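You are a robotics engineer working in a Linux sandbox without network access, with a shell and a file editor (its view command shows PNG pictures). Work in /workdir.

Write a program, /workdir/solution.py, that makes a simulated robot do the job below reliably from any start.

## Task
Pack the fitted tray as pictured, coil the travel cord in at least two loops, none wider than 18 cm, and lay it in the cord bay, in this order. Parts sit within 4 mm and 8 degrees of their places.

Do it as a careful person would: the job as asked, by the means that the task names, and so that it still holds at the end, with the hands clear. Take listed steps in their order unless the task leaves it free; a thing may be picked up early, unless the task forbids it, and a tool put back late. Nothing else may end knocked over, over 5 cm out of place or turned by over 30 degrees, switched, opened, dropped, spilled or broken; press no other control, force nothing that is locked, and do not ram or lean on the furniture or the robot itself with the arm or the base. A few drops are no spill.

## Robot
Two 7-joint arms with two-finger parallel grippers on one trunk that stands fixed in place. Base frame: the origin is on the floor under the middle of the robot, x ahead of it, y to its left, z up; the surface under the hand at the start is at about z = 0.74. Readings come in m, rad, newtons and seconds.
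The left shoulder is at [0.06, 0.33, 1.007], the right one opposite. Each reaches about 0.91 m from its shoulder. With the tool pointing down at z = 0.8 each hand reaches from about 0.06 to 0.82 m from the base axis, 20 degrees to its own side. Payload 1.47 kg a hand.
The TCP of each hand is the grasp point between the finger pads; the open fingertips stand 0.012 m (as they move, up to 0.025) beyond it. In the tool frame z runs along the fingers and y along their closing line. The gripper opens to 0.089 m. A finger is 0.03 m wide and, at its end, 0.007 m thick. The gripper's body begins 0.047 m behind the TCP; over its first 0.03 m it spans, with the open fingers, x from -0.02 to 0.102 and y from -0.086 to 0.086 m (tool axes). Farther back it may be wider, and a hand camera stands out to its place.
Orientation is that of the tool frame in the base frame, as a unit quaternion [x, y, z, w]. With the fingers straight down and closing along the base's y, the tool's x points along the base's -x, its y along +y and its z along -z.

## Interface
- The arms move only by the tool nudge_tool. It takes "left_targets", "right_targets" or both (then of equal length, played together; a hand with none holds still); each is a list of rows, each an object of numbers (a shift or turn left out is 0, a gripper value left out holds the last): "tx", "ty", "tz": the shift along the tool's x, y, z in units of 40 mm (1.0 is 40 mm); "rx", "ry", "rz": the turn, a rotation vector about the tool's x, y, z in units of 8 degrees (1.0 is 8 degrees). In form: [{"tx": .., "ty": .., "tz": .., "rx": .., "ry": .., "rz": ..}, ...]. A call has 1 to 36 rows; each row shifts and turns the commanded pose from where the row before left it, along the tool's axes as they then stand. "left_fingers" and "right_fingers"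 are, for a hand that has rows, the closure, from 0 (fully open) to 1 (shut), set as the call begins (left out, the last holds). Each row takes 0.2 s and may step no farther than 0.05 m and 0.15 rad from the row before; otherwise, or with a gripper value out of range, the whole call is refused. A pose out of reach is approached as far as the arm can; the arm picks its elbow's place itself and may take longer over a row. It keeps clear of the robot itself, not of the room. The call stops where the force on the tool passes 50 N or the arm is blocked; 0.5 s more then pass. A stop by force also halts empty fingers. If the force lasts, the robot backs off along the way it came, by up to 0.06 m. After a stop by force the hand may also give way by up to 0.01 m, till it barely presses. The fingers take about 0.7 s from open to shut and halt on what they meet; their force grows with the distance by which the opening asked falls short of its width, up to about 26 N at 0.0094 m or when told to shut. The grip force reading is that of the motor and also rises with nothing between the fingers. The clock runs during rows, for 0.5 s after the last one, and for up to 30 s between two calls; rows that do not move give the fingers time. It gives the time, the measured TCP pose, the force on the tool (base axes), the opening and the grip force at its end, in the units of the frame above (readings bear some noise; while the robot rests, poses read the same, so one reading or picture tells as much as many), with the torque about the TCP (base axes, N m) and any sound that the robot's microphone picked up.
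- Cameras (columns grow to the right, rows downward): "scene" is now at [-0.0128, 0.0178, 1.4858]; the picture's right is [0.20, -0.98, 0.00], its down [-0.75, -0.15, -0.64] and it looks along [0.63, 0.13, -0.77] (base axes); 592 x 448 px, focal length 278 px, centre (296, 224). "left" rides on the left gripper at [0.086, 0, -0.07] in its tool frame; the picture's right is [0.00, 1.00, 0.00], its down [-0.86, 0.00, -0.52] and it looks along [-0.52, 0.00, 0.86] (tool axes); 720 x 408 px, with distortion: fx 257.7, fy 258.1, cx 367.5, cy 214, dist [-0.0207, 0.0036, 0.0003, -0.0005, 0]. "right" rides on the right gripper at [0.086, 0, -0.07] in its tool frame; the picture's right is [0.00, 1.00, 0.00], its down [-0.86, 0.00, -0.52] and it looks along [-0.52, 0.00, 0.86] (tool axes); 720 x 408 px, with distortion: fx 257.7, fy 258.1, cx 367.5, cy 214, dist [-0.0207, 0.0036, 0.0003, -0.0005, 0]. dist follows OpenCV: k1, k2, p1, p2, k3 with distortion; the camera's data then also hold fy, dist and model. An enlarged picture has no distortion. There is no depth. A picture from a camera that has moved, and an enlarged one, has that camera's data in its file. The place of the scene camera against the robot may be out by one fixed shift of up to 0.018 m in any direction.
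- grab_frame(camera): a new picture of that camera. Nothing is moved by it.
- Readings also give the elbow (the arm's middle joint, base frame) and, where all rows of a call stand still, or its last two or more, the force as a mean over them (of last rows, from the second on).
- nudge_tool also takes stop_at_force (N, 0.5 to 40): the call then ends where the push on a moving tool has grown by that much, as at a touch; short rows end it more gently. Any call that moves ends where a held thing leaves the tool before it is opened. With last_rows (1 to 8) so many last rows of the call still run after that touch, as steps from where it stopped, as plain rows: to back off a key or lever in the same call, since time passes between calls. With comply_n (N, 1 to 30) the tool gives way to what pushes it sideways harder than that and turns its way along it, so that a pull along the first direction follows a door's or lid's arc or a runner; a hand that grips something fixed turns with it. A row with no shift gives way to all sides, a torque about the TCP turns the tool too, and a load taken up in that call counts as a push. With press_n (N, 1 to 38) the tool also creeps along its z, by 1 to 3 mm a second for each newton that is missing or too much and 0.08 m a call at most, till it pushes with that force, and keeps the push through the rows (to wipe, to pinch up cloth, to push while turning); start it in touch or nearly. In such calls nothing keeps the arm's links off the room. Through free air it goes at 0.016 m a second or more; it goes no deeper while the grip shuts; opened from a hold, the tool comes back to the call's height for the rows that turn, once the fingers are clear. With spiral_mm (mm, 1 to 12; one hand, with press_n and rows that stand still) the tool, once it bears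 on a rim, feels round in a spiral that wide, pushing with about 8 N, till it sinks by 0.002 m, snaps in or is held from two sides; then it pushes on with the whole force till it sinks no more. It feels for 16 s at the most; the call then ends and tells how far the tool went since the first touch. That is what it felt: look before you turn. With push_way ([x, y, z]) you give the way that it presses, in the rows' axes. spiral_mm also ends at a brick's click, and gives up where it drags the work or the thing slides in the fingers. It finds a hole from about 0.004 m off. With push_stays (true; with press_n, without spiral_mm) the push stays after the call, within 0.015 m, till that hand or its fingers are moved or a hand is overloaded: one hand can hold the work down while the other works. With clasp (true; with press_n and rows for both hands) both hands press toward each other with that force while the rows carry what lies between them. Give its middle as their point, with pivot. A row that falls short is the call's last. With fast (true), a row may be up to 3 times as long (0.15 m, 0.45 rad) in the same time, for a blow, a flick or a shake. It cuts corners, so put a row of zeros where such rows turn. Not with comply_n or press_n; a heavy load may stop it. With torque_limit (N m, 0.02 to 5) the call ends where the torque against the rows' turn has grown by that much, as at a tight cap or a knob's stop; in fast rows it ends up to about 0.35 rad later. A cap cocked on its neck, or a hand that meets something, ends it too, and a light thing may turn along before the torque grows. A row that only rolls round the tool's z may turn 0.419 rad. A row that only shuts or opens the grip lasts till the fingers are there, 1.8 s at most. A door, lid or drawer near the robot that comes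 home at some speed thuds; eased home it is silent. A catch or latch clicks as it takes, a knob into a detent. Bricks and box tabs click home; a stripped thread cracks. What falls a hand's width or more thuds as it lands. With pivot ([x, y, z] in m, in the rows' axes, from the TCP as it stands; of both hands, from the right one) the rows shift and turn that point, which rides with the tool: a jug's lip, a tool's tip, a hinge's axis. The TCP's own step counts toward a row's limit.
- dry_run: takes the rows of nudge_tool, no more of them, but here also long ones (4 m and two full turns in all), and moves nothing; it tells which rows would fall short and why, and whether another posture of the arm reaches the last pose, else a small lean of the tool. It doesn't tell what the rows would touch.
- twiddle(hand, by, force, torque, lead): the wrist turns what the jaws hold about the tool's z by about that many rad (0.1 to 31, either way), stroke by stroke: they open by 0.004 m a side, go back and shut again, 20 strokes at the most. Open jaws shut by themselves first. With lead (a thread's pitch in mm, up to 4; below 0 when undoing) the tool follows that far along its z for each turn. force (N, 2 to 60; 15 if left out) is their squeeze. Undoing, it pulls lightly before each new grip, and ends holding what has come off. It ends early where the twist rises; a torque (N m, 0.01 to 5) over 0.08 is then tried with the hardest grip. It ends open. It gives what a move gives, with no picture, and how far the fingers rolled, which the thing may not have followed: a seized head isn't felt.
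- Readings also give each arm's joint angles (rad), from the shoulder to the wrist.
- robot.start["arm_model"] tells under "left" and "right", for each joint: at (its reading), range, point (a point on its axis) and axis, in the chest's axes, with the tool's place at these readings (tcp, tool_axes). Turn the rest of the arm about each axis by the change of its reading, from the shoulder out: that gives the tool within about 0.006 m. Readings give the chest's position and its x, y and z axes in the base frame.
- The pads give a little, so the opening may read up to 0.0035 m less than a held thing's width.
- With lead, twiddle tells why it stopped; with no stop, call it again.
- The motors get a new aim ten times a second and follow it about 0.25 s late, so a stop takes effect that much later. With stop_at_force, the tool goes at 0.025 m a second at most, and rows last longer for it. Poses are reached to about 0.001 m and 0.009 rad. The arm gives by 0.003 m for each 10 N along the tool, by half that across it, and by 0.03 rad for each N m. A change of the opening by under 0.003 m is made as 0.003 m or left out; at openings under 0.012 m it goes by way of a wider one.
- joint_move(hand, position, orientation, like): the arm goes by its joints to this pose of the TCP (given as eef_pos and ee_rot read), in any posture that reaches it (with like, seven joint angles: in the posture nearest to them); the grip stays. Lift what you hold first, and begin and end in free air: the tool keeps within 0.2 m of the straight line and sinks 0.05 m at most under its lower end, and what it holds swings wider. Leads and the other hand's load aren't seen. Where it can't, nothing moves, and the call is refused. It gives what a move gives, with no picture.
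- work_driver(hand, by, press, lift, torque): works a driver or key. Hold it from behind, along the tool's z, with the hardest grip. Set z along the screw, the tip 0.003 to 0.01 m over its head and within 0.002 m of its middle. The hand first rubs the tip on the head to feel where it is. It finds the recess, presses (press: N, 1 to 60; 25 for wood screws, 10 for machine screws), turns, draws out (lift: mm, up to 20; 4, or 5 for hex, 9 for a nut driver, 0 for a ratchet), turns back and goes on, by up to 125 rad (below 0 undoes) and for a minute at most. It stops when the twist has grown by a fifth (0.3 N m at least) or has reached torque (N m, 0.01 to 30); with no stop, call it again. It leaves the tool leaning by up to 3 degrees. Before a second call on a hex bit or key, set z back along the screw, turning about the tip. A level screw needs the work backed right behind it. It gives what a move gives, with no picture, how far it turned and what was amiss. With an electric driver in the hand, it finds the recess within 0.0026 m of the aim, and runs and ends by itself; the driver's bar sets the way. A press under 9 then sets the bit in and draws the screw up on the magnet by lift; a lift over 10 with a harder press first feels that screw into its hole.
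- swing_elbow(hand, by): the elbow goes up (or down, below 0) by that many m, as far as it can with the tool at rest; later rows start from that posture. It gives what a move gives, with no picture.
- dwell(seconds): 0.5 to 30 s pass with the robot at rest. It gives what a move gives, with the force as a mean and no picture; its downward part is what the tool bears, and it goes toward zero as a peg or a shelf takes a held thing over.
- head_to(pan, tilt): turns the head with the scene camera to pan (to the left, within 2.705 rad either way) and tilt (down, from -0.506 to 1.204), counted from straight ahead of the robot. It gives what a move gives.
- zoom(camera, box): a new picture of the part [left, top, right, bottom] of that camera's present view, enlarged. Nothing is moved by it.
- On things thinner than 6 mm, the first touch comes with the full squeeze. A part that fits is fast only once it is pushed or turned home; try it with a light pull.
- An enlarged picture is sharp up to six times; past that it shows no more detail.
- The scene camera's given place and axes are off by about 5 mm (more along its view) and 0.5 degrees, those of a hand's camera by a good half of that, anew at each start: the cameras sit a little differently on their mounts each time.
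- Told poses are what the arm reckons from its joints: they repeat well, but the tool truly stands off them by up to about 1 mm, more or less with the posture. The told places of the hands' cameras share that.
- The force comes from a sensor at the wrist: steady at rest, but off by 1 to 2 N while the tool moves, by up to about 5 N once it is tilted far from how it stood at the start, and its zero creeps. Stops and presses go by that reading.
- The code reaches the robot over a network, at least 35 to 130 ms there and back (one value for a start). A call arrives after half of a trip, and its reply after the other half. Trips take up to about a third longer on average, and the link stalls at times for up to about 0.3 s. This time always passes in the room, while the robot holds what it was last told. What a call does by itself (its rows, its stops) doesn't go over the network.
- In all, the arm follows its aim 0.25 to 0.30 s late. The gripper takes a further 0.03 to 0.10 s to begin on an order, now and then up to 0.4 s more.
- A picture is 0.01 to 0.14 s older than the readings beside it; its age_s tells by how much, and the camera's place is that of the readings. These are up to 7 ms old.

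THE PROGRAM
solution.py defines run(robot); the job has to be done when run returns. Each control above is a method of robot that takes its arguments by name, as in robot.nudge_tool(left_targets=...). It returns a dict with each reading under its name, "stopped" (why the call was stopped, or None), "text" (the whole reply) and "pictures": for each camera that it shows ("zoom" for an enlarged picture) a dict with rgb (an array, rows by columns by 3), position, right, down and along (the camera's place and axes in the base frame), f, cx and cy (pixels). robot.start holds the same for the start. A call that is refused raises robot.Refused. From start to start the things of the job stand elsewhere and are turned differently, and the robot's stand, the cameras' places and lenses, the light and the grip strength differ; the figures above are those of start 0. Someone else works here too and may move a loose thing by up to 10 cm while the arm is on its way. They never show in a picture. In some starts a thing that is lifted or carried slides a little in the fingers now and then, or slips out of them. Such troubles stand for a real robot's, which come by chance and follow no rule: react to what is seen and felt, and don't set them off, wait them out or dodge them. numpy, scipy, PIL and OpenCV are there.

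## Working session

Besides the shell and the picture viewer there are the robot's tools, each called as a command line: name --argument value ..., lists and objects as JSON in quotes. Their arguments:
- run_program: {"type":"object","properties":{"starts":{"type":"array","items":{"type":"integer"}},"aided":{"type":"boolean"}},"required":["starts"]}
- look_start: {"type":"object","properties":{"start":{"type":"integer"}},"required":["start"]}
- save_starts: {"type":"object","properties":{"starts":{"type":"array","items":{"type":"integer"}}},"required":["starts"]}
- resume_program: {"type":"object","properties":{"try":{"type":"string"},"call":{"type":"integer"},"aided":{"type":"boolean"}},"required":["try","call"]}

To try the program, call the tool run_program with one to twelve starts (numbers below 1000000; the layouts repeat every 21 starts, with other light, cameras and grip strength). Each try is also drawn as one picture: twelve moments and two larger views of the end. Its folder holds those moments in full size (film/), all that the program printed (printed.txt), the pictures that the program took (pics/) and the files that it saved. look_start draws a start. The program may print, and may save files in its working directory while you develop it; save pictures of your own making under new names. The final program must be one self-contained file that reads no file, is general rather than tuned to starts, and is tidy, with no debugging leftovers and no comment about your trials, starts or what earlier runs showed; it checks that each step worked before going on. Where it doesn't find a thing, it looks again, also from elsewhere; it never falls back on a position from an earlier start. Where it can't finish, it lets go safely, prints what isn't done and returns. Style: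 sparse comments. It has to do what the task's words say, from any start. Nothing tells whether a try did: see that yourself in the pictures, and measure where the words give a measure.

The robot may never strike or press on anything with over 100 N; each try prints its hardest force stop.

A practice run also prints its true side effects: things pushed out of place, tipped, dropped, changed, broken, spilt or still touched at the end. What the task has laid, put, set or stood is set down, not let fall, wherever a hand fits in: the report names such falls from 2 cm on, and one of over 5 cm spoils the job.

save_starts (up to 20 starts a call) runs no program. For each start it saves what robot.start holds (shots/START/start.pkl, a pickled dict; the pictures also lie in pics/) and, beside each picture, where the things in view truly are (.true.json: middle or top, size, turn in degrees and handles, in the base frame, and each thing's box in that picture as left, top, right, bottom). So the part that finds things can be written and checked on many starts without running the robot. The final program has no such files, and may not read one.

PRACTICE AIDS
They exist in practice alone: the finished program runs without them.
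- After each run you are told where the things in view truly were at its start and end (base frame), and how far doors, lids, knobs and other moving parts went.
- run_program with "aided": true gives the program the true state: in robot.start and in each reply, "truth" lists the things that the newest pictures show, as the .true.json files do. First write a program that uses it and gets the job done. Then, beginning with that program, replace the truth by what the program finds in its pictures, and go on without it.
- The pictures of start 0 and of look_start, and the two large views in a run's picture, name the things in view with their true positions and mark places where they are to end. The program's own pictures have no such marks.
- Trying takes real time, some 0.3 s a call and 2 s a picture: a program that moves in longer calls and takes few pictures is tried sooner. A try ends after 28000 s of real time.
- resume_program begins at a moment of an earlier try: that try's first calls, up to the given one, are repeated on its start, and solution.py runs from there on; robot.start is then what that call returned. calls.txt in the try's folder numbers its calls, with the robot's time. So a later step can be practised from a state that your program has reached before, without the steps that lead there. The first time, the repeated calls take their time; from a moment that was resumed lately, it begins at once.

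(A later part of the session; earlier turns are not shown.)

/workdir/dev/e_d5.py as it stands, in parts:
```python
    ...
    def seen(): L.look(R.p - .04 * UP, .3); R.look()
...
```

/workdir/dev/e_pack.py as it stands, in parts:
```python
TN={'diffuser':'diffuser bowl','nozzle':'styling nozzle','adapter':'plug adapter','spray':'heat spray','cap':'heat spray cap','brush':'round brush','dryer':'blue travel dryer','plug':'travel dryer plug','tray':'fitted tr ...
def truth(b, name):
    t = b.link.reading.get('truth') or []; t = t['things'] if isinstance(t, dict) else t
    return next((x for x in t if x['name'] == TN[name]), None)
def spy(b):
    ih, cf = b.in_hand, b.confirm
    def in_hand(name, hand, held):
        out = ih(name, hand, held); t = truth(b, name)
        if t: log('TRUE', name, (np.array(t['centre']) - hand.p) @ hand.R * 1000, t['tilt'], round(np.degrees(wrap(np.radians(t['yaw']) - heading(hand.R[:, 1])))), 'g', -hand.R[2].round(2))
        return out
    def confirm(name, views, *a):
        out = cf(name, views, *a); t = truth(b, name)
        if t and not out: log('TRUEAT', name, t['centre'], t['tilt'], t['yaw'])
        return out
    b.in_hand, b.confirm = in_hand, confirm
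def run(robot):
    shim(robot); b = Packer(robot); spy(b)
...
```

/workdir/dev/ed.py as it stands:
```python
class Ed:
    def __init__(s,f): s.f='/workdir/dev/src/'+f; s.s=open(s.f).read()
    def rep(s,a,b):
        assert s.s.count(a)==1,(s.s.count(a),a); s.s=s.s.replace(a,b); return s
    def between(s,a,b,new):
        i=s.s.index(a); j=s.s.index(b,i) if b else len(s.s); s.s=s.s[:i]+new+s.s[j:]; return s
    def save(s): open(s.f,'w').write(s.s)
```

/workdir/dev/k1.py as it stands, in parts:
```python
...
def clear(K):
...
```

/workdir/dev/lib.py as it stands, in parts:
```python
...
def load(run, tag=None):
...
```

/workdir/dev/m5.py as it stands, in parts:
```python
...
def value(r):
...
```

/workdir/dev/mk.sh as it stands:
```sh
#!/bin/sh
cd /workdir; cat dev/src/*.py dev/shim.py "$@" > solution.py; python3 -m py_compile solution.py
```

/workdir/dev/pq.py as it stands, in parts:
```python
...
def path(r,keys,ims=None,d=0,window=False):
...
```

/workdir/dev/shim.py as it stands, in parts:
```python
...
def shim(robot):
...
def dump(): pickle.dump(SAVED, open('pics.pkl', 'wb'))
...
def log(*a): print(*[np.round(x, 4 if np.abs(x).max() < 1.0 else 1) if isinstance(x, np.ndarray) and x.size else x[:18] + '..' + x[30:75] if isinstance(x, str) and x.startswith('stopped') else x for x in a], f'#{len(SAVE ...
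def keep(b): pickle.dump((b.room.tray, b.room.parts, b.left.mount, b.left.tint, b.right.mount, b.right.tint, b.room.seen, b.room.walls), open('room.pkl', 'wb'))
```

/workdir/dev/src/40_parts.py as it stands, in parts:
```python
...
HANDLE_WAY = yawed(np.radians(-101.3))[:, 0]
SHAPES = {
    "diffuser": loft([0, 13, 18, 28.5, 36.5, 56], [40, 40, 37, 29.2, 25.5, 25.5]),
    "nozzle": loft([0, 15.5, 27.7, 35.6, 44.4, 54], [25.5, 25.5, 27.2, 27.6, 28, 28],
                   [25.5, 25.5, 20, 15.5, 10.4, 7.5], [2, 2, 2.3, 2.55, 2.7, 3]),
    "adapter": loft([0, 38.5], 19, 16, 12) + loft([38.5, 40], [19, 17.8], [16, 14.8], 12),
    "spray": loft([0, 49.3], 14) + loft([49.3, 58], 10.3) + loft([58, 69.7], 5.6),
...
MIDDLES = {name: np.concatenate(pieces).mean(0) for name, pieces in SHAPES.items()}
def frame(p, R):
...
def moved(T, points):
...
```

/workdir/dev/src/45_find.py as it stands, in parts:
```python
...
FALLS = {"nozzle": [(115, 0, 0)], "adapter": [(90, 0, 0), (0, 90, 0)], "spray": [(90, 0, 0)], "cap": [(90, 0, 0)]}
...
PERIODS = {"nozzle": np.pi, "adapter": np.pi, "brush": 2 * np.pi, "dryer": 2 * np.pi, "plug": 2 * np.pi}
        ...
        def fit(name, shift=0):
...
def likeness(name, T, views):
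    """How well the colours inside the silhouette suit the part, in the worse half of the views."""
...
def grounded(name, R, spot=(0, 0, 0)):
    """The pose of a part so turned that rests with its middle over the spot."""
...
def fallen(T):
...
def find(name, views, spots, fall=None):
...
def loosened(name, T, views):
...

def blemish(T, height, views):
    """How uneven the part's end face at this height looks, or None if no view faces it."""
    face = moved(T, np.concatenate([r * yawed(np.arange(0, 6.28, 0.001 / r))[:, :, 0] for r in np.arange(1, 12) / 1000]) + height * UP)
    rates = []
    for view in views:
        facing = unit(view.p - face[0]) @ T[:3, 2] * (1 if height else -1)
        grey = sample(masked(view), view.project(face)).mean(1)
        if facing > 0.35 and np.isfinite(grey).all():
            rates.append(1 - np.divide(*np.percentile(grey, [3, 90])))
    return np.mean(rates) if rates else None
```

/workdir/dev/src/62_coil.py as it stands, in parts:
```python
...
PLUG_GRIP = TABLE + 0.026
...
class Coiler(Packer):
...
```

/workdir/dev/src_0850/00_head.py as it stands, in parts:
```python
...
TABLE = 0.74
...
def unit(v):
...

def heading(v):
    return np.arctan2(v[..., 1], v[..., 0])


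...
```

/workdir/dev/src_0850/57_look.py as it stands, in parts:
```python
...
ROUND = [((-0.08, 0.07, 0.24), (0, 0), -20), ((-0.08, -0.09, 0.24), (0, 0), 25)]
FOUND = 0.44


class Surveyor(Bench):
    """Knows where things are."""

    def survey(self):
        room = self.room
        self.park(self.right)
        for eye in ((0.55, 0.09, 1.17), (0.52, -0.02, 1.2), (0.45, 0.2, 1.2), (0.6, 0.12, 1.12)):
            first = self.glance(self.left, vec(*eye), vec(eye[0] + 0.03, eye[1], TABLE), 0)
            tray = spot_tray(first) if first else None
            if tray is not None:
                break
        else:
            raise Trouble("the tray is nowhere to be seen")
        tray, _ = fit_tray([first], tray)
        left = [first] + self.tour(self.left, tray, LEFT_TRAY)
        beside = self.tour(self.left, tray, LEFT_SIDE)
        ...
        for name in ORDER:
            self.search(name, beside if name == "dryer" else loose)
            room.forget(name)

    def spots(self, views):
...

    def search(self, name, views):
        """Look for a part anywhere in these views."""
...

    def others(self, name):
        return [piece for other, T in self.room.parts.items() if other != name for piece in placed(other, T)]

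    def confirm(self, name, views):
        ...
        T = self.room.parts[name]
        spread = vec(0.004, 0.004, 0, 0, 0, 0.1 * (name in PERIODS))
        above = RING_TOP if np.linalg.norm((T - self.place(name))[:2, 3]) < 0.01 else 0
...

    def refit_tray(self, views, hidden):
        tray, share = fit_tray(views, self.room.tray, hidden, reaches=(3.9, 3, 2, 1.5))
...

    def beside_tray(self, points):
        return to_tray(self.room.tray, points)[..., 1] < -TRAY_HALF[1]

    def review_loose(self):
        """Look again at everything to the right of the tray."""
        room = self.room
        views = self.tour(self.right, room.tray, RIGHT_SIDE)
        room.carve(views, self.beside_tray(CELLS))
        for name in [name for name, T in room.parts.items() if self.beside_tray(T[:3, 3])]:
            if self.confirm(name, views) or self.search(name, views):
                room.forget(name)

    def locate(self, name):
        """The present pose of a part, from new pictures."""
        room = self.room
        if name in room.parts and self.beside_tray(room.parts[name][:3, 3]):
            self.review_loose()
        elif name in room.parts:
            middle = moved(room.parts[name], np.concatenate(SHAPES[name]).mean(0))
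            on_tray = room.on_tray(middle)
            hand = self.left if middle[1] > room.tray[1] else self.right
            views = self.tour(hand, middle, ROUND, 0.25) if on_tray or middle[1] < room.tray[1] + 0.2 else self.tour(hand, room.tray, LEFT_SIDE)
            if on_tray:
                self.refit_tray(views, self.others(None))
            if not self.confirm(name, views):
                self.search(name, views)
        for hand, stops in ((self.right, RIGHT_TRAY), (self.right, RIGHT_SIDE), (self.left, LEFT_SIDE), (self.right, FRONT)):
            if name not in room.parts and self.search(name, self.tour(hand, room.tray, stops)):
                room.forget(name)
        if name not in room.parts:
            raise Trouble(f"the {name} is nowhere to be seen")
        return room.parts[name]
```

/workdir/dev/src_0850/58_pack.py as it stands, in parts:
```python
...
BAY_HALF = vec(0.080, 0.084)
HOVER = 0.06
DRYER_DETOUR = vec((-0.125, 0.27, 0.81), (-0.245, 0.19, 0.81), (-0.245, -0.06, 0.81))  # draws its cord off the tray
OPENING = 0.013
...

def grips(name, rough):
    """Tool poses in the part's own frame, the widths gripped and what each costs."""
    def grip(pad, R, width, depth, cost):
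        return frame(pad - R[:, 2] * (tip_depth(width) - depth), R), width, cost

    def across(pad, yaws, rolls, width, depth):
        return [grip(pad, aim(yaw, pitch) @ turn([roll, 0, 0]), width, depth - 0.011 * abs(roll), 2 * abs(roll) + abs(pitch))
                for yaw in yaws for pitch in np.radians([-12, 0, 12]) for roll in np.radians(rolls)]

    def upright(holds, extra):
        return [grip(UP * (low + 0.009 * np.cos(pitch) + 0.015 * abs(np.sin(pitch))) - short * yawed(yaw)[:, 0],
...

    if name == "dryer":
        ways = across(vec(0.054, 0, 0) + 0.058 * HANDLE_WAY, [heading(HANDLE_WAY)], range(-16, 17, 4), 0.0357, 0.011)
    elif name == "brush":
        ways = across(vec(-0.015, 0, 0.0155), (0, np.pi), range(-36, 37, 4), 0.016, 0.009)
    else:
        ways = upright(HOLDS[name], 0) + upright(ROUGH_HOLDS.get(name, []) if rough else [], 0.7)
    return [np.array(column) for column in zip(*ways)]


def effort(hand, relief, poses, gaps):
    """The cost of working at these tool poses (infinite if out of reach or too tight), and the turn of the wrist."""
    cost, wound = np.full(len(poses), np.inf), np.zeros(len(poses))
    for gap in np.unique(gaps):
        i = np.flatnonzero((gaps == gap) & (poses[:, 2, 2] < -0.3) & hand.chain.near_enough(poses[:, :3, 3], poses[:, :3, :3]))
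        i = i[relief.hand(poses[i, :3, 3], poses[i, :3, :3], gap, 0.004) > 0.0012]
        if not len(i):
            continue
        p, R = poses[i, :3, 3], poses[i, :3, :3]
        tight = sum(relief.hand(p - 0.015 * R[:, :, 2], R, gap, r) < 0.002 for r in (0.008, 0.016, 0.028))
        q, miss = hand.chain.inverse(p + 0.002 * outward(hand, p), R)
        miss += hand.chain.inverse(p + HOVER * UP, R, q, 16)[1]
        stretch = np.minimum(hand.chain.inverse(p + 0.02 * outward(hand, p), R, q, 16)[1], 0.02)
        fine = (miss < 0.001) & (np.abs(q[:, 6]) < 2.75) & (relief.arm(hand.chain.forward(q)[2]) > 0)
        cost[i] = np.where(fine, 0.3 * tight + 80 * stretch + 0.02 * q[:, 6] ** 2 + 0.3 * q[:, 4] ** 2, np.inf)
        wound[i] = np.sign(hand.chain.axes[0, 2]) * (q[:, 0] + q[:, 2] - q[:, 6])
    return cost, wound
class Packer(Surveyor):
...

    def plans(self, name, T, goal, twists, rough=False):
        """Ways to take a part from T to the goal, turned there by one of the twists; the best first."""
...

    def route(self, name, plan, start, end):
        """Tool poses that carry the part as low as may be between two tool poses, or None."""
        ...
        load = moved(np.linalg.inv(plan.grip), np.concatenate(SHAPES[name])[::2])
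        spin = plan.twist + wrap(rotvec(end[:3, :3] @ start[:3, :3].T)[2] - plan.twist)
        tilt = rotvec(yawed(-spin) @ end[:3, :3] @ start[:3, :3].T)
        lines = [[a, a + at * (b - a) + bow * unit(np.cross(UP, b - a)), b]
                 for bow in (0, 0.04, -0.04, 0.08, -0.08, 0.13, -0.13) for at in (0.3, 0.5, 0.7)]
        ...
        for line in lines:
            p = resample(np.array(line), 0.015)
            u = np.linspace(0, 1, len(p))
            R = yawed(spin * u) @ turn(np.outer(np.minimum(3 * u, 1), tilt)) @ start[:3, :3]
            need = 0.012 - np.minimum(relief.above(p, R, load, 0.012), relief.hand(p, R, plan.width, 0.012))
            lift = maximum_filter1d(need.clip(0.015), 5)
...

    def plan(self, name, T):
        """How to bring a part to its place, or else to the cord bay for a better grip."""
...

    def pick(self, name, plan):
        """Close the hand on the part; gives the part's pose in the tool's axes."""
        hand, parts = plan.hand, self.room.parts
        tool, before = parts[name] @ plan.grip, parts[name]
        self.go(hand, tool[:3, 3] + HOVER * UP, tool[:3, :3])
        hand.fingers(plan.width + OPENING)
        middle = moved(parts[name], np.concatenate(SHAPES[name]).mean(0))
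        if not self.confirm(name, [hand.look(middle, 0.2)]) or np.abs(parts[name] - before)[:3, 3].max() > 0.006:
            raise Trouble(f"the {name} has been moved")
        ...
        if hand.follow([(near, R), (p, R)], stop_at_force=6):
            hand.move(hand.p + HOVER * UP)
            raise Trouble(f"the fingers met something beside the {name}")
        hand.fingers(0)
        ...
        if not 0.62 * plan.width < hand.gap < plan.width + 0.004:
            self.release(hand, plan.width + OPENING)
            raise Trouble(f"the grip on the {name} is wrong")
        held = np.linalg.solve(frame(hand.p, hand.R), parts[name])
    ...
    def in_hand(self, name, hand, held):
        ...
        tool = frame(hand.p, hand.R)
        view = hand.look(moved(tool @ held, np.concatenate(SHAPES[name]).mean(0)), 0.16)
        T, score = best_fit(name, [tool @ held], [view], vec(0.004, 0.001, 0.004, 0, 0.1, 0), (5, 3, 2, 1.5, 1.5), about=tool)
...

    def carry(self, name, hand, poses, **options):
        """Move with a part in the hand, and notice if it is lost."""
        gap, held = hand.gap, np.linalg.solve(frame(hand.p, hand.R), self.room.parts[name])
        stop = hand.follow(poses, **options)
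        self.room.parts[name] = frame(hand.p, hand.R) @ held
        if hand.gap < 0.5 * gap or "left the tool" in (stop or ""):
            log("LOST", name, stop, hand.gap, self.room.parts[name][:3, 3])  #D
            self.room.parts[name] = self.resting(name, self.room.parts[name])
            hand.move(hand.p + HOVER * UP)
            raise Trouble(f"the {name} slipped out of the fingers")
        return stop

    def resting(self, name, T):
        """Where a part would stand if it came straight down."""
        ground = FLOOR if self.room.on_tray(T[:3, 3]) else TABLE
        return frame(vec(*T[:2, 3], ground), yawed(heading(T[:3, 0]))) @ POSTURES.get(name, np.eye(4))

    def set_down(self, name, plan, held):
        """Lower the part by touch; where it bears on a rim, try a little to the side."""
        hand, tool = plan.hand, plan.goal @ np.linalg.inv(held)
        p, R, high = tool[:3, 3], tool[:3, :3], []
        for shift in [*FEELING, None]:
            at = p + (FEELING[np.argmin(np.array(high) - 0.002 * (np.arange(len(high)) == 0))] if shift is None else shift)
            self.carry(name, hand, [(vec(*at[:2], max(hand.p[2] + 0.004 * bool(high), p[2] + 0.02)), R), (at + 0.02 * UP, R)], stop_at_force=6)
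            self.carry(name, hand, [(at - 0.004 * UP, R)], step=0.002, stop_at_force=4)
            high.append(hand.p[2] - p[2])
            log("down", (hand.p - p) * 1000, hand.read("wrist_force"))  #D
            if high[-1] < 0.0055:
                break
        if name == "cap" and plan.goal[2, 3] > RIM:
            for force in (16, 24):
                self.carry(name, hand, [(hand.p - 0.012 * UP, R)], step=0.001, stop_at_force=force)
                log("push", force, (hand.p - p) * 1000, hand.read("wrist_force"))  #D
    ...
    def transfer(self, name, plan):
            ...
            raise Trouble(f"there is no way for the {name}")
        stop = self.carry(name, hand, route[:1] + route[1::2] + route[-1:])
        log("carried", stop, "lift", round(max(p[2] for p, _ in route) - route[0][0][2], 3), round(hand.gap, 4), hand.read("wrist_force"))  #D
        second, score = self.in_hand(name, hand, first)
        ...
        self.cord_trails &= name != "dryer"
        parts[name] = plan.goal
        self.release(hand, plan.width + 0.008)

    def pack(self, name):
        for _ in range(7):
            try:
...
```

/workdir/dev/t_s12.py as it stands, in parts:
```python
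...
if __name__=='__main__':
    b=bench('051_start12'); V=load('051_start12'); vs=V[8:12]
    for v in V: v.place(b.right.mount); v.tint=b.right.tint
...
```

```bash
cd /workdir; python3 - <<'E'
import sys; sys.path.insert(0,'dev')
from ed import Ed
e=Ed('45_find.py')
e.between('def blemish(',None,'''def blemish(T, height, views):
    """How uneven a part's end face at this height looks; a middling value if no view faces it."""
    face = box_points(*[np.arange(-11, 12) / 1000] * 2, [height])
    face, rates = moved(T, face[np.hypot(face[:, 0], face[:, 1]) < 0.0115]), []
    for view in views:
        grey = sample(masked(view), view.project(face)).mean(1)
        if unit(view.p - face[0]) @ T[:3, 2] * (1 if height else -1) > 0.35 and np.isfinite(grey).all():
            rates.append(1 - np.divide(*np.percentile(grey, [3, 90])))
    return np.mean(rates) if rates else 0.3


def right_way_up(name, T, views):
    """The adapter and the cap have the same outline either way up; their holes tell the ends apart."""
    height = SHAPES[name][-1][:, 2].max()
    holes_on_top = blemish(T, height, views) - blemish(T, 0, views)
    if holes_on_top * {"adapter": 1, "cap": -1}.get(name, 0) < 0:
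        return T @ frame(height * UP, turn([np.pi, 0, 0]))
    return T


''').save()

e=Ed('00_head.py')
e.rep('''def heading(v):''','''def spin_of(R):
    """The part of a rotation that is a turn about the vertical."""
    return wrap(2 * np.arctan2(*Rot.from_matrix(R).as_quat()[2:]))


def heading(v):''').save()

e=Ed('57_look.py')
e.rep('''FOUND = 0.44
''','''ALL_ROUND = [((0.16 * x, 0.16 * y, 0.2), (0, 0), facing) for x, y, facing in ((0, -1, -90), (1, 0, 0), (0, 1, 90), (-1, 0, 180))]
FOUND = 0.44
''')
e.rep('''    """Knows where things are."""

    def survey(self):
        room = self.room
        self.park(self.right)
        for eye in ((0.55, 0.09, 1.17), (0.52, -0.02, 1.2), (0.45, 0.2, 1.2), (0.6, 0.12, 1.12)):
            first = self.glance(self.left, vec(*eye), vec(eye[0] + 0.03, eye[1], TABLE), 0)
            tray = spot_tray(first) if first else None
            if tray is not None:
                break
        else:
            raise Trouble("the tray is nowhere to be seen")
        tray, _ = fit_tray([first], tray)
''','''    """Knows where things are; upset holds the parts that may have fallen."""

    def __init__(self, robot):
        super().__init__(robot)
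        self.upset = set()

    def overlook_tray(self):
        """A view of the whole tray, and its rough pose."""
        for eye in ((0.55, 0.09, 1.17), (0.52, -0.02, 1.2), (0.45, 0.2, 1.2), (0.6, 0.12, 1.12)):
            view = self.glance(self.left, vec(*eye), vec(eye[0] + 0.03, eye[1], TABLE), 0)
            tray = spot_tray(view) if view else None
            if tray is not None:
                return view, fit_tray([view], tray)[0]
        raise Trouble("the tray is nowhere to be seen")

    def survey(self):
        room = self.room
        first, tray = self.overlook_tray()
''')
e.between("    def search(self","    def others(",'''    def search(self, name, views, leads=()):
        """Look for a part anywhere in these views, and leaning near any of the leads."""
        spots = self.spots(views)
        for other, T in self.room.parts.items():
            if other != name:
                spots = spots[np.linalg.norm(spots[:, :2] - T[:2, 3], axis=1) > 0.02]
        low = Relief(self.room.seen).at(spots) < TABLE + 0.15
        falls = [None, *FALLS.get(name, [])] if name in self.upset else [None]
        fits = [find(name, views, some, fall) for some in (spots[low], spots[~low]) if len(some) for fall in falls]
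        fits = sorted(fits, key=lambda fit: -fit[1])[:3]
        if leads and (not fits or fits[0][1] < 0.75):
            leaning = [loosened(name, T, views) for T in [*leads, *[T for T, _ in fits]]]
            fits += [(T, score - 0.06) for T, score in leaning]
        T, score = max(fits, key=lambda fit: fit[1], default=(None, 0))
        log("search", name, *([] if T is None else [T[:3, 3], T[:3, 2].round(2)]), np.array([s for _, s in fits]).round(2))  #D
        self.room.parts.pop(name, None)
        if score > FOUND:
            self.room.parts[name] = right_way_up(name, T, views) if leads else T
            self.room.forget(name)
        return score > FOUND

    def examine(self, name):
        """Look at a part that may have fallen from all round."""
        room = self.room
        for _ in range(2):
            T = room.parts[name]
            middle = moved(T, MIDDLES[name])
            views = self.tour(self.left if middle[1] > room.tray[1] + 0.03 else self.right, middle, ALL_ROUND, 0.25)
            if room.on_tray(middle):
                self.refit_tray(views)
            if not self.search(name, views, [T]):
                return
            if np.linalg.norm(moved(room.parts[name], MIDDLES[name]) - middle) < 0.06:
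                break
        log("examined", name, moved(room.parts[name], MIDDLES[name]), room.parts[name][:3, 2].round(2), truth(self, name) and [truth(self, name)[k] for k in ("centre", "tilt", "yaw")])  #D
        self.upset.discard(name)

''')
e.rep('''            self.search(name, beside if name == "dryer" else loose)
            room.forget(name)
''','''            self.search(name, beside if name == "dryer" else loose)
''')
e.rep("0.1 * (name in PERIODS))","0.1 * (name in PERIODS or fallen(T)))")
e.between("    def refit_tray(","    def beside_tray(",'''    def refit_tray(self, views):
        """Follow the tray, and what lies in it, if it has been pushed."""
        room, hidden = self.room, self.others(None)
        tray, share = fit_tray(views, room.tray, hidden, reaches=(3.9, 3, 2, 1.5))
        if share < 0.5:
            view, tray = self.overlook_tray()
            tray, share = fit_tray([view, *views, *self.tour(self.left, tray, LEFT_TRAY)], tray, hidden)
        log("refit tray", (tray - room.tray) * 1000, round(share, 2))  #D
        if share > 0.5:
            change = frame(vec(*tray[:2], 0), yawed(tray[2] - room.tray[2])) @ frame(-vec(*room.tray[:2], 0), np.eye(3))
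            if np.abs(tray - room.tray)[:2].max() > 0.0025:
                room.parts = {name: change @ T if room.on_tray(T[:3, 3]) else T for name, T in room.parts.items()}
            room.tray = tray

''')
e.between("    def review_loose(",None,'''    def review_loose(self):
        """Look again at everything to the right of the tray."""
        room = self.room
        views = self.tour(self.right, room.tray, RIGHT_SIDE)
        room.carve(views, self.beside_tray(CELLS))
        for name in [name for name, T in room.parts.items() if self.beside_tray(T[:3, 3])]:
            if self.confirm(name, views) or self.search(name, views):
                room.forget(name)

    def review(self, name):
        """Look again at a part that is on or near the tray."""
        room = self.room
        middle = moved(room.parts[name], MIDDLES[name])
        if middle[1] > room.tray[1] + 0.2:
            views = self.tour(self.left, room.tray, LEFT_SIDE)
            if not self.confirm(name, views):
                self.search(name, views)
            return
        views = self.tour(self.left if middle[1] > room.tray[1] else self.right, middle, ROUND, 0.25)
        if room.on_tray(middle):
            self.refit_tray(views)
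        if not self.confirm(name, views):
            self.upset.add(name)

    def locate(self, name):
        """The present pose of a part, from new pictures."""
        room = self.room
        if name in room.parts and name not in self.upset:
            self.review_loose() if self.beside_tray(room.parts[name][:3, 3]) else self.review(name)
        if name in room.parts and name in self.upset:
            self.examine(name)
        for hand, stops in ((self.right, RIGHT_SIDE), (self.right, RIGHT_TRAY), (self.right, FRONT), (self.left, LEFT_SIDE)):
            if name not in room.parts and self.search(name, self.tour(hand, room.tray, stops)) and name in self.upset:
                self.examine(name)
        if name not in room.parts:
            self.upset.add(name)
            raise Trouble(f"the {name} is nowhere to be seen")
        return room.parts[name]


''').save()

e=Ed('58_pack.py')
e.rep('''def grips(name, rough):
    """Tool poses in the part's own frame, the widths gripped and what each costs."""
    def grip(pad, R, width, depth, cost):
        return frame(pad - R[:, 2] * (tip_depth(width) - depth), R), width, cost

''','''def grip(pad, R, width, depth, cost):
    """The tool pose whose fingertips stand depth beyond the point pad, with the width gripped and its cost."""
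    return frame(pad - R[:, 2] * (tip_depth(width) - depth), R), width, cost


def grips(name, rough=False):
    """Grips in the part's own frame."""
''')
e.between('''    if name == "dryer":
        ways = across''','def effort(','''    if name == "dryer":
        return across(vec(0.054, 0, 0) + 0.058 * HANDLE_WAY, [heading(HANDLE_WAY)], range(-16, 17, 4), 0.0357, 0.011)
    if name == "brush":
        return across(vec(-0.015, 0, 0.0155), (0, np.pi), range(-36, 37, 4), 0.016, 0.009)
    return upright(HOLDS[name], 0) + upright(ROUGH_HOLDS.get(name, []) if rough else [], 0.7)


def lying_grips(name, T, yaws, pitches):
    """Grips from above across the body of a fallen part, in its own frame."""
    points, ways = np.concatenate(SHAPES[name]), []
    middle = moved(T, 0.45 * points[:, 2].max() * UP)
    for yaw, pitch, ahead, high in itertools.product(yaws, np.radians(pitches), (0, 0.005, 0.01), (0, 0.004, 0.008)):
        R = aim(yaw, pitch)
        pad = middle + ahead * yawed(yaw)[:, 0] + high * UP
        G, width, cost = grip(pad, R, round(np.ptp(moved(T, points) @ R[:, 1]), 3), 0.009, 60 * (ahead + high))
        ways.append((np.linalg.solve(T, G), width, cost))
    return ways


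def spun(T, angles, own=True):
    """The pose turned by these angles about its own z, or else about the vertical."""
    return [frame(T[:3, 3], T[:3, :3] @ yawed(a) if own else yawed(a) @ T[:3, :3]) for a in angles]


''')
e.between("    def plans(","    def route(",'''    def plans(self, name, T, goals, ways):
        """Plans to take a part from T to one of the goals with one of the grips; the best first."""
        relief, (G, widths, costs) = self.room.relief(name), map(np.array, zip(*ways))
        found = []
        for hand in self.hands:
            take, before = effort(hand, relief, T @ G, widths + OPENING)
            best = np.argsort(take + costs)[:min(np.isfinite(take).sum(), 60)]
            for goal in goals if len(best) else ():
                leave, after = effort(hand, relief, goal @ G[best], widths[best] + 0.008)
                spin = after - before[best] + wrap(spin_of(goal[:3, :3] @ T[:3, :3].T) - after + before[best])
                total = take[best] + costs[best] + leave + 0.1 * spin ** 2
                found += [Plan(c, hand, G[i], widths[i], goal, s) for c, i, s in zip(total, best, spin) if np.isfinite(c)]
        return sorted(found, key=lambda plan: plan.cost)

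''')
e.rep("wrap(rotvec(end[:3, :3] @ start[:3, :3].T)[2] - plan.twist)","wrap(spin_of(end[:3, :3] @ start[:3, :3].T) - plan.twist)")
e.rep('''            p = resample(np.array(line), 0.015)
            u = np.linspace(0, 1, len(p))
            R = yawed(spin * u) @ turn(np.outer(np.minimum(3 * u, 1), tilt)) @ start[:3, :3]
''','''            p = resample(np.array(line), min(0.015, (np.linalg.norm(b - a) + 0.01) / (30 if tumbling else 4 + 4 * abs(spin))))
            u = np.linspace(0, 1, len(p))
            R = yawed(spin * u) @ turn(np.outer(u ** 2 if tumbling else np.minimum(3 * u, 1), tilt)) @ start[:3, :3]
''')
e.rep('''        lines = [[a, a + at''','''        tumbling = np.linalg.norm(tilt) > 0.9
        lines = [[a, a + at''')
e.between("    def plan(self","    def pick(",'''    def upright_plans(self, name, T):
        """Plans that bring a part to its place, or else to the cord bay for a better grip."""
        twists, place = np.arange(0, 2 * np.pi, PERIODS.get(name, np.pi / 12)), self.place(name)
        plan = self.workable(name, T, self.plans(name, T, spun(place, twists), grips(name)))
        options, staged = [plan] if plan else [], np.linalg.norm(to_tray(self.room.tray, T[:3, 3]) - BAY) < 0.02
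        if name == "dryer" or plan and (plan.cost < 1.5 or staged):
            return options
        for yaw in np.arange(0, PERIODS.get(name, 0.1), np.pi / 6):
            stop = frame(from_tray(self.room.tray, BAY), yawed(yaw))
            onward = self.plans(name, stop, spun(place, twists), grips(name))
            if onward:
                options += [way._replace(cost=way.cost + 0.5 * onward[0].cost)
                            for way in self.plans(name, T, spun(stop, twists), grips(name, True))]
        return options

    def fallen_plans(self, name, T):
        """Plans that turn a fallen part toward upright on the bare table, or else just lay it there."""
        spots = np.r_[[moved(T, MIDDLES[name])], from_tray(self.room.tray, box_points((-0.2, -0.1, 0, 0.1), (-0.27, -0.34, -0.41), [0]))]
        spots[:, 2] = TABLE
        spots = spots[self.room.relief(name).at(spots, 0.04) < TABLE + 0.001]
        spots = spots[np.argsort(np.linalg.norm(spots - T[:3, 3], axis=1))[:3]]
        yaws = [heading(T[:3, 2])] if T[2, 2] > -0.85 else heading(T[:3, 0]) + np.arange(4) * np.pi / 2
        options = []
        for yaw in yaws:
            for angle, sides, pitches in ((min(np.arccos(0.999 * T[2, 2]), np.pi / 2), [yaw], range(-34, -17, 4)),
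                                          (0, [yaw, yaw + np.pi], range(-24, 25, 12))):
                R = turn(-angle * yawed(yaw)[:, 1]) @ T[:3, :3]
                goals = [grounded(name, yawed(twist) @ R, spot) for spot in spots for twist in np.arange(8) * np.pi / 4]
                options += [way._replace(cost=way.cost + 5 * (angle == 0))
                            for way in self.plans(name, T, goals, lying_grips(name, T, sides, pitches))]
        return options

    def plan(self, name, T):
        options = self.fallen_plans(name, T) if name in FALLS and fallen(T) else self.upright_plans(name, T)
        plan = self.workable(name, T, sorted(options, key=lambda way: way.cost))
        if not plan:
            raise Trouble(f"the {name} cannot be reached")
        return plan

    def seated(self, name):
        T, place = self.room.parts[name], self.place(name)
        off = moved(T, MIDDLES[name]) - moved(place, MIDDLES[name])
        twist = wrap(spin_of(T[:3, :3] @ place[:3, :3].T), PERIODS[name]) if name in PERIODS else 0
        log("seated?", name, off * 1000, round(np.degrees(twist), 1))  #D
        return np.linalg.norm(off) < 0.0045 and abs(twist) < np.radians(7) and T[2, 2] > np.cos(np.radians(7))

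''')
e.rep('''        middle = moved(parts[name], np.concatenate(SHAPES[name]).mean(0))
        if not self.confirm(name, [hand.look(middle, 0.2)]) or''','''        view = hand.look(moved(before, MIDDLES[name]), 0.2)
        if not self.confirm(name, [view]) or''')
e.rep('''            hand.move(hand.p + HOVER * UP)
            raise Trouble(f"the fingers met''','''            self.upset.add(name)
            hand.move(hand.p + HOVER * UP)
            raise Trouble(f"the fingers met''')
e.rep('''            self.release(hand, plan.width + OPENING)
            raise Trouble(f"the grip on''','''            self.upset.add(name)
            self.release(hand, plan.width + OPENING)
            raise Trouble(f"the grip on''')
e.rep("hand.look(moved(tool @ held, np.concatenate(SHAPES[name]).mean(0)), 0.16)","hand.look(moved(tool @ held, MIDDLES[name]), 0.16)")
e.between("    def carry(","    def set_down(",'''    def carry(self, name, hand, poses, **options):
        """Move with a part in the hand, and notice if it is lost."""
        parts = self.room.parts
        held = np.linalg.solve(frame(hand.p, hand.R), parts[name])
        stop = hand.follow(poses, **options)
        parts[name] = frame(hand.p, hand.R) @ held
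        if hand.gap < 0.004 or "left the tool" in (stop or ""):
            log("LOST", name, stop, hand.gap, parts[name][:3, 3])  #D
            middle = moved(parts[name], MIDDLES[name])
            parts[name] = grounded(name, parts[name][:3, :3], vec(*middle[:2], FLOOR if self.room.on_tray(middle) else TABLE))
            self.upset.add(name)
            hand.move(hand.p + HOVER * UP)
            raise Trouble(f"the {name} slipped out of the fingers")
        return stop

    def convey(self, name, plan, route):
        """Carry a part along its route. If it slides till it hangs by a thinner place, put it back."""
        hand, start, before, gap = plan.hand, (plan.hand.p, plan.hand.R), self.room.parts[name], plan.hand.gap
        stage = 2 if name == "spray" else len(route)
        for i in range(0, len(route), stage):
            stop = self.carry(name, hand, route[i:i + stage])
            if stop or hand.gap < gap - 0.005:
                log("SLID", name, stop, hand.gap)  #D
                done = route[:i + 1 + np.argmin([np.linalg.norm(p - hand.p) for p, _ in route[i:i + stage]])]
                self.carry(name, hand, [(p + 0.04 * UP, R) for p, R in done[::-1]])
                self.carry(name, hand, [start], step=0.004, stop_at_force=4)
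                self.room.parts[name] = before
                self.upset.add(name)
                self.release(hand, plan.width + OPENING)
                raise Trouble(f"the {name} had to be put back")

''')
e.rep('''        stop = self.carry(name, hand, route[:1] + route[1::2] + route[-1:])
        log("carried", stop,''','''        self.convey(name, plan, route[:1] + route[1::2] + route[-1:])
        log("carried",''')
e.rep('''        hand, parts = plan.hand, self.room.parts
        held = self.pick(name, plan)''','''        hand, parts = plan.hand, self.room.parts
        unsteady = fallen(parts[name])
        held = self.pick(name, plan)''')
e.rep('''        parts[name] = plan.goal
        self.release(hand, plan.width + 0.008)
''','''        parts[name] = plan.goal
        if unsteady:
            self.upset.add(name)
        self.release(hand, plan.width + 0.008)
''')
e.rep("for _ in range(7):","for _ in range(9):")
e.s=e.s.rstrip('\n')+'''

    def check_parts(self, names):
        """Look the packed parts over, and put right what has shifted."""
        views = self.tour(self.right, self.room.tray, RIGHT_TRAY) + self.tour(self.left, self.room.tray, LEFT_TRAY)
        self.refit_tray(views)
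        for name in names:
            if not (self.confirm(name, views) and self.seated(name)):
                self.pack(name)


'''
e.rep('''def spun(T, angles, own=True):
    """The pose turned by these angles about its own z, or else about the vertical."""
    return [frame(T[:3, 3], T[:3, :3] @ yawed(a) if own else yawed(a) @ T[:3, :3]) for a in angles]
''','''def spun(T, angles):
    return [T @ frame(0, yawed(angle)) for angle in angles]
''')
e.save()
s=open('dev/src/62_coil.py').read().rstrip('\n')+'\n\n\n'; open('dev/src/62_coil.py','w').write(s)
open('dev/src/90_main.py','w').write('''# ---------------------------------------------------------------- the job

def withdraw(bench):
    """Set down whatever a hand still holds, and take both hands clear."""
    for hand in bench.hands:
        try:
            if hand.gap > 0.0025 and hand.read("gripper_force") > 15:
                hand.move(vec(*hand.p[:2], PLUG_GRIP), step=0.005, stop_at_force=4)
                bench.release(hand, hand.gap + OPENING)
            bench.park(hand)
        except Trouble as trouble:
            print(trouble)


def run(robot):
    bench, done = Coiler(robot), []
    try:
        bench.survey()
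        for name in ORDER:
            bench.pack(name)
            done.append(name)
        bench.coil()
        done.append("cord")
        bench.check_parts([name for name in ORDER if name != "spray"])
        print("The tray is packed and the cord is coiled in its bay.")
    except Trouble as trouble:
        print(f"Stopped because {trouble}. Not done:", ", ".join(n for n in [*ORDER, "cord"] if n not in done) or "the last check")
    finally:
        withdraw(bench)
''')
E
cat > dev/e_all.py <<'E'
_run=run
def run(robot):
    import traceback
    global Coiler
    shim(robot); b=Coiler(robot); spy(b); C=Coiler; Coiler=lambda r: b; co=b.coil
    def coil(): keep(b); log('PACKED at call', NCALL[0]); co()
    b.coil=coil
    try: _run(robot)
    except Exception: print(traceback.format_exc()[-600:])
    finally: Coiler=C; dump(); keep(b)
E
cat > /tmp/t.py <<'E'
import sys,glob; sys.path.insert(0,'dev')
from t_s12 import *
b=bench('051_start12'); V=load('051_start12'); P=dict(b.room.parts)
for vs in (V[8:12],V[43:47]):
    for v in vs: v.place(b.right.mount); v.tint=b.right.tint
    t=time.time(); b.room.parts={}; print(b.search('adapter',vs),b.room.parts.get('adapter',np.eye(4))[:3,3],likeness('adapter',b.room.parts['adapter'],vs),time.time()-t)
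b.room.seen[:]=np.where(b.room.seen==TALL,TALL,b.room.seen); rng=np.random.default_rng(0)
for name,fall in (('cap',(90,0,0)),('spray',(90,0,0)),('nozzle',(115,0,0)),('adapter',(0,90,0)),('cap',(180,0,0)),('adapter',(180,0,0))):
    for spot in ((0,-.3,TABLE),(.12,-.33,TABLE),(-.04,-.1,FLOOR)):
        b.room.parts={k:P[k] for k in ORDER[:ORDER.index(name)]}; yaw=rng.uniform(0,6.28)
        T=grounded(name,yawed(yaw)@turn(np.radians(fall)),from_tray(b.room.tray,vec(*spot))); b.room.parts[name]=T; t=time.time()
        try:
            p=b.plan(name,T); print(name,fall,spot,round(np.degrees(heading(T[:3,2]))),p.hand.side,round(p.cost,2),'w',p.width,'tilts',[round(np.degrees(np.arccos(-.999*(X@p.grip)[2,2]))) for X in (T,p.goal)],'up',p.goal[2,2].round(2),'spin',round(np.degrees(p.twist)),to_tray(b.room.tray,p.goal[:3,3]).round(2),round(time.time()-t,1))
        except Trouble as e: print(name,fall,spot,round(np.degrees(heading(T[:3,2]))),e)
E
python3 /tmp/t.py
```

```text
True [ 0.4575 -0.3988  0.74  ] 0.9699124 2.956451177597046
True [ 0.4576 -0.3989  0.74  ] 0.9689442 3.2792375087738037
cap (90, 0, 0) (0, -0.3, 0.74) 139 right 1.64 w 0.028 tilts [18, 72] up 1.0 spin -45 [-0.   -0.27  0.74] 2.8
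cap (90, 0, 0) (0.12, -0.33, 0.74) 7 right 5.0 w 0.028 tilts [3, 3] up 0.0 spin 0 [ 0.1  -0.33  0.75] 1.4
cap (90, 0, 0) (-0.04, -0.1, 0.745) -75 right 1.43 w 0.028 tilts [30, 60] up 1.0 spin 0 [-0.   -0.27  0.74] 3.0
spray (90, 0, 0) (0, -0.3, 0.74) -84 right 0.65 w 0.028 tilts [30, 60] up 1.0 spin 90 [-0.   -0.3   0.74] 2.9
spray (90, 0, 0) (0.12, -0.33, 0.74) -157 right 1.0 w 0.028 tilts [22, 68] up 1.0 spin 90 [ 0.1  -0.34  0.74] 2.1
spray (90, 0, 0) (-0.04, -0.1, 0.745) -122 left 0.5 w 0.028 tilts [26, 64] up 1.0 spin 45 [-0.1  -0.27  0.74] 4.1
nozzle (115, 0, 0) (0, -0.3, 0.74) 128 right 1.16 w 0.056 tilts [22, 68] up 0.91 spin -45 [-0.   -0.28  0.75] 3.0
nozzle (115, 0, 0) (0.12, -0.33, 0.74) 172 right 0.77 w 0.056 tilts [34, 56] up 0.91 spin -135 [ 0.09 -0.28  0.75] 1.9
nozzle (115, 0, 0) (-0.04, -0.1, 0.745) 106 right 0.73 w 0.056 tilts [18, 72] up 0.91 spin 0 [ 0.   -0.28  0.75] 3.7
adapter (0, 90, 0) (0, -0.3, 0.74) -24 right 0.11 w 0.032 tilts [34, 56] up 1.0 spin 45 [ 0.   -0.27  0.74] 3.1
adapter (0, 90, 0) (0.12, -0.33, 0.74) -66 right 2.04 w 0.032 tilts [18, 72] up 1.0 spin 135 [ 0.1  -0.27  0.74] 2.3
adapter (0, 90, 0) (-0.04, -0.1, 0.745) 1 right 0.77 w 0.032 tilts [26, 64] up 1.0 spin 90 [ 0.   -0.27  0.74] 3.6
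cap (180, 0, 0) (0, -0.3, 0.74) -141 right 0.74 w 0.028 tilts [30, 60] up 0.0 spin 45 [-0.02 -0.27  0.75] 10.0
cap (180, 0, 0) (0.12, -0.33, 0.74) -78 right 1.54 w 0.028 tilts [18, 72] up -0.0 spin -45 [ 0.09 -0.28  0.75] 7.4
cap (180, 0, 0) (-0.04, -0.1, 0.745) 173 right 0.82 w 0.028 tilts [18, 72] up -0.0 spin -45 [-0.09 -0.28  0.75] 12.2
adapter (180, 0, 0) (0, -0.3, 0.74) -27 right 0.77 w 0.032 tilts [26, 64] up 0.0 spin 45 [ 0.01 -0.3   0.76] 10.9
adapter (180, 0, 0) (0.12, -0.33, 0.74) -139 right 0.84 w 0.032 tilts [30, 60] up -0.0 spin -135 [ 0.07 -0.27  0.76] 7.5
adapter (180, 0, 0) (-0.04, -0.1, 0.745) 105 right 0.48 w 0.032 tilts [30, 60] up 0.0 spin -45 [-0.07 -0.28  0.76] 13.7
```

```bash
cd /workdir; python3 - <<'E'
import sys; sys.path.insert(0,'dev')
from ed import Ed
e=Ed('58_pack.py')
e.between("    def fallen_plans(","    def plan(self",'''    def fallen_plans(self, name, T):
        """Plans that turn a fallen part toward upright on the bare table, or else lay it there for a better grip."""
        spots = np.r_[[moved(T, MIDDLES[name])], from_tray(self.room.tray, SPARE_SPOTS)] * [1, 1, 0] + TABLE * UP
        spots = spots[self.room.relief(name).at(spots, 0.04) < TABLE + 0.001]
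        spots = spots[np.argsort(np.linalg.norm(spots - T[:3, 3], axis=1))[:3]]
        yaws = [heading(T[:3, 2])] if T[2, 2] > -0.85 else heading(T[:3, 0]) + np.arange(4) * np.pi / 2
        options = []
        for yaw in yaws:
            R = turn(-min(np.arccos(0.999 * T[2, 2]), np.pi / 2) * yawed(yaw)[:, 1]) @ T[:3, :3]
            goals = [grounded(name, Q @ R, spot) for spot in spots for Q in yawed(np.arange(8) * np.pi / 4)]
            options += self.plans(name, T, goals, lying_grips(name, T, [yaw], range(-34, -17, 4)))
        goals = [grounded(name, yawed(side - yaws[0]) @ T[:3, :3], spot) for spot in spots[1:] for side in (-np.pi / 2, np.pi / 2)]
        ways = lying_grips(name, T, [yaws[0], yaws[0] + np.pi], range(-24, 49, 12))
        return options + [way._replace(cost=way.cost + 3) for way in self.plans(name, T, goals, ways)]

''')
e.rep("HOVER = 0.06\n","SPARE_SPOTS = box_points((-0.18, -0.09, 0, 0.08), (-0.27, -0.34, -0.41), [TABLE])\nHOVER = 0.06\n").save()
s=open('dev/shim.py').read()
i=s.index('exec_spy') if 'exec_spy' in s else len(s)
open('dev/shim.py','w').write(s[:i]+'''TN={'diffuser':'diffuser bowl','nozzle':'styling nozzle','adapter':'plug adapter','spray':'heat spray','cap':'heat spray cap','brush':'round brush','dryer':'blue travel dryer','plug':'travel dryer plug','tray':'fitted tray'}
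def truth(b, name):
    t = b.link.reading.get('truth') or []; t = t['things'] if isinstance(t, dict) else t
    return next((x for x in t if x['name'] == TN[name]), None)
def spy(b):
    cf = b.confirm
    def confirm(name, views, *a):
        out = cf(name, views, *a); t = truth(b, name)
        if t and not out: log('TRUEAT', name, t['centre'], t['tilt'], t['yaw'])
        return out
    b.confirm = confirm
NCALL = [0]
_call = Link.call
def counted(self, control, **a): NCALL[0] += 1; return _call(self, control, **a)
Link.call = counted
''')
E
sh dev/mk.sh dev/e_all.py; python3 -m pyflakes solution.py 2>/dev/null | head; python3 - <<'E'
import ast,builtins
src=open('/workdir/solution.py').read(); t=ast.parse(src)
names={n.id for n in ast.walk(t) if isinstance(n,ast.Name) and isinstance(n.ctx,ast.Load)}
defd={n.id for n in ast.walk(t) if isinstance(n,ast.Name) and not isinstance(n.ctx,ast.Load)}|{n.name for n in ast.walk(t) if isinstance(n,(ast.FunctionDef,ast.ClassDef,ast.ExceptHandler))}|{a.arg for a in ast.walk(t) if isinstance(a,ast.arg)}|{(a.asname or a.name) for a in ast.walk(t) if isinstance(a,ast.alias)}|set(dir(builtins))
print(names-defd)
attrs={n.attr for n in ast.walk(t) if isinstance(n,ast.Attribute) and isinstance(n.value,ast.Name) and n.value.id in('self','bench') and isinstance(n.ctx,ast.Load)}
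print(attrs-defd-{n.attr for n in ast.walk(t) if isinstance(n,ast.Attribute) and not isinstance(n.ctx,ast.Load)})
E
```

```text
set()
set()
```

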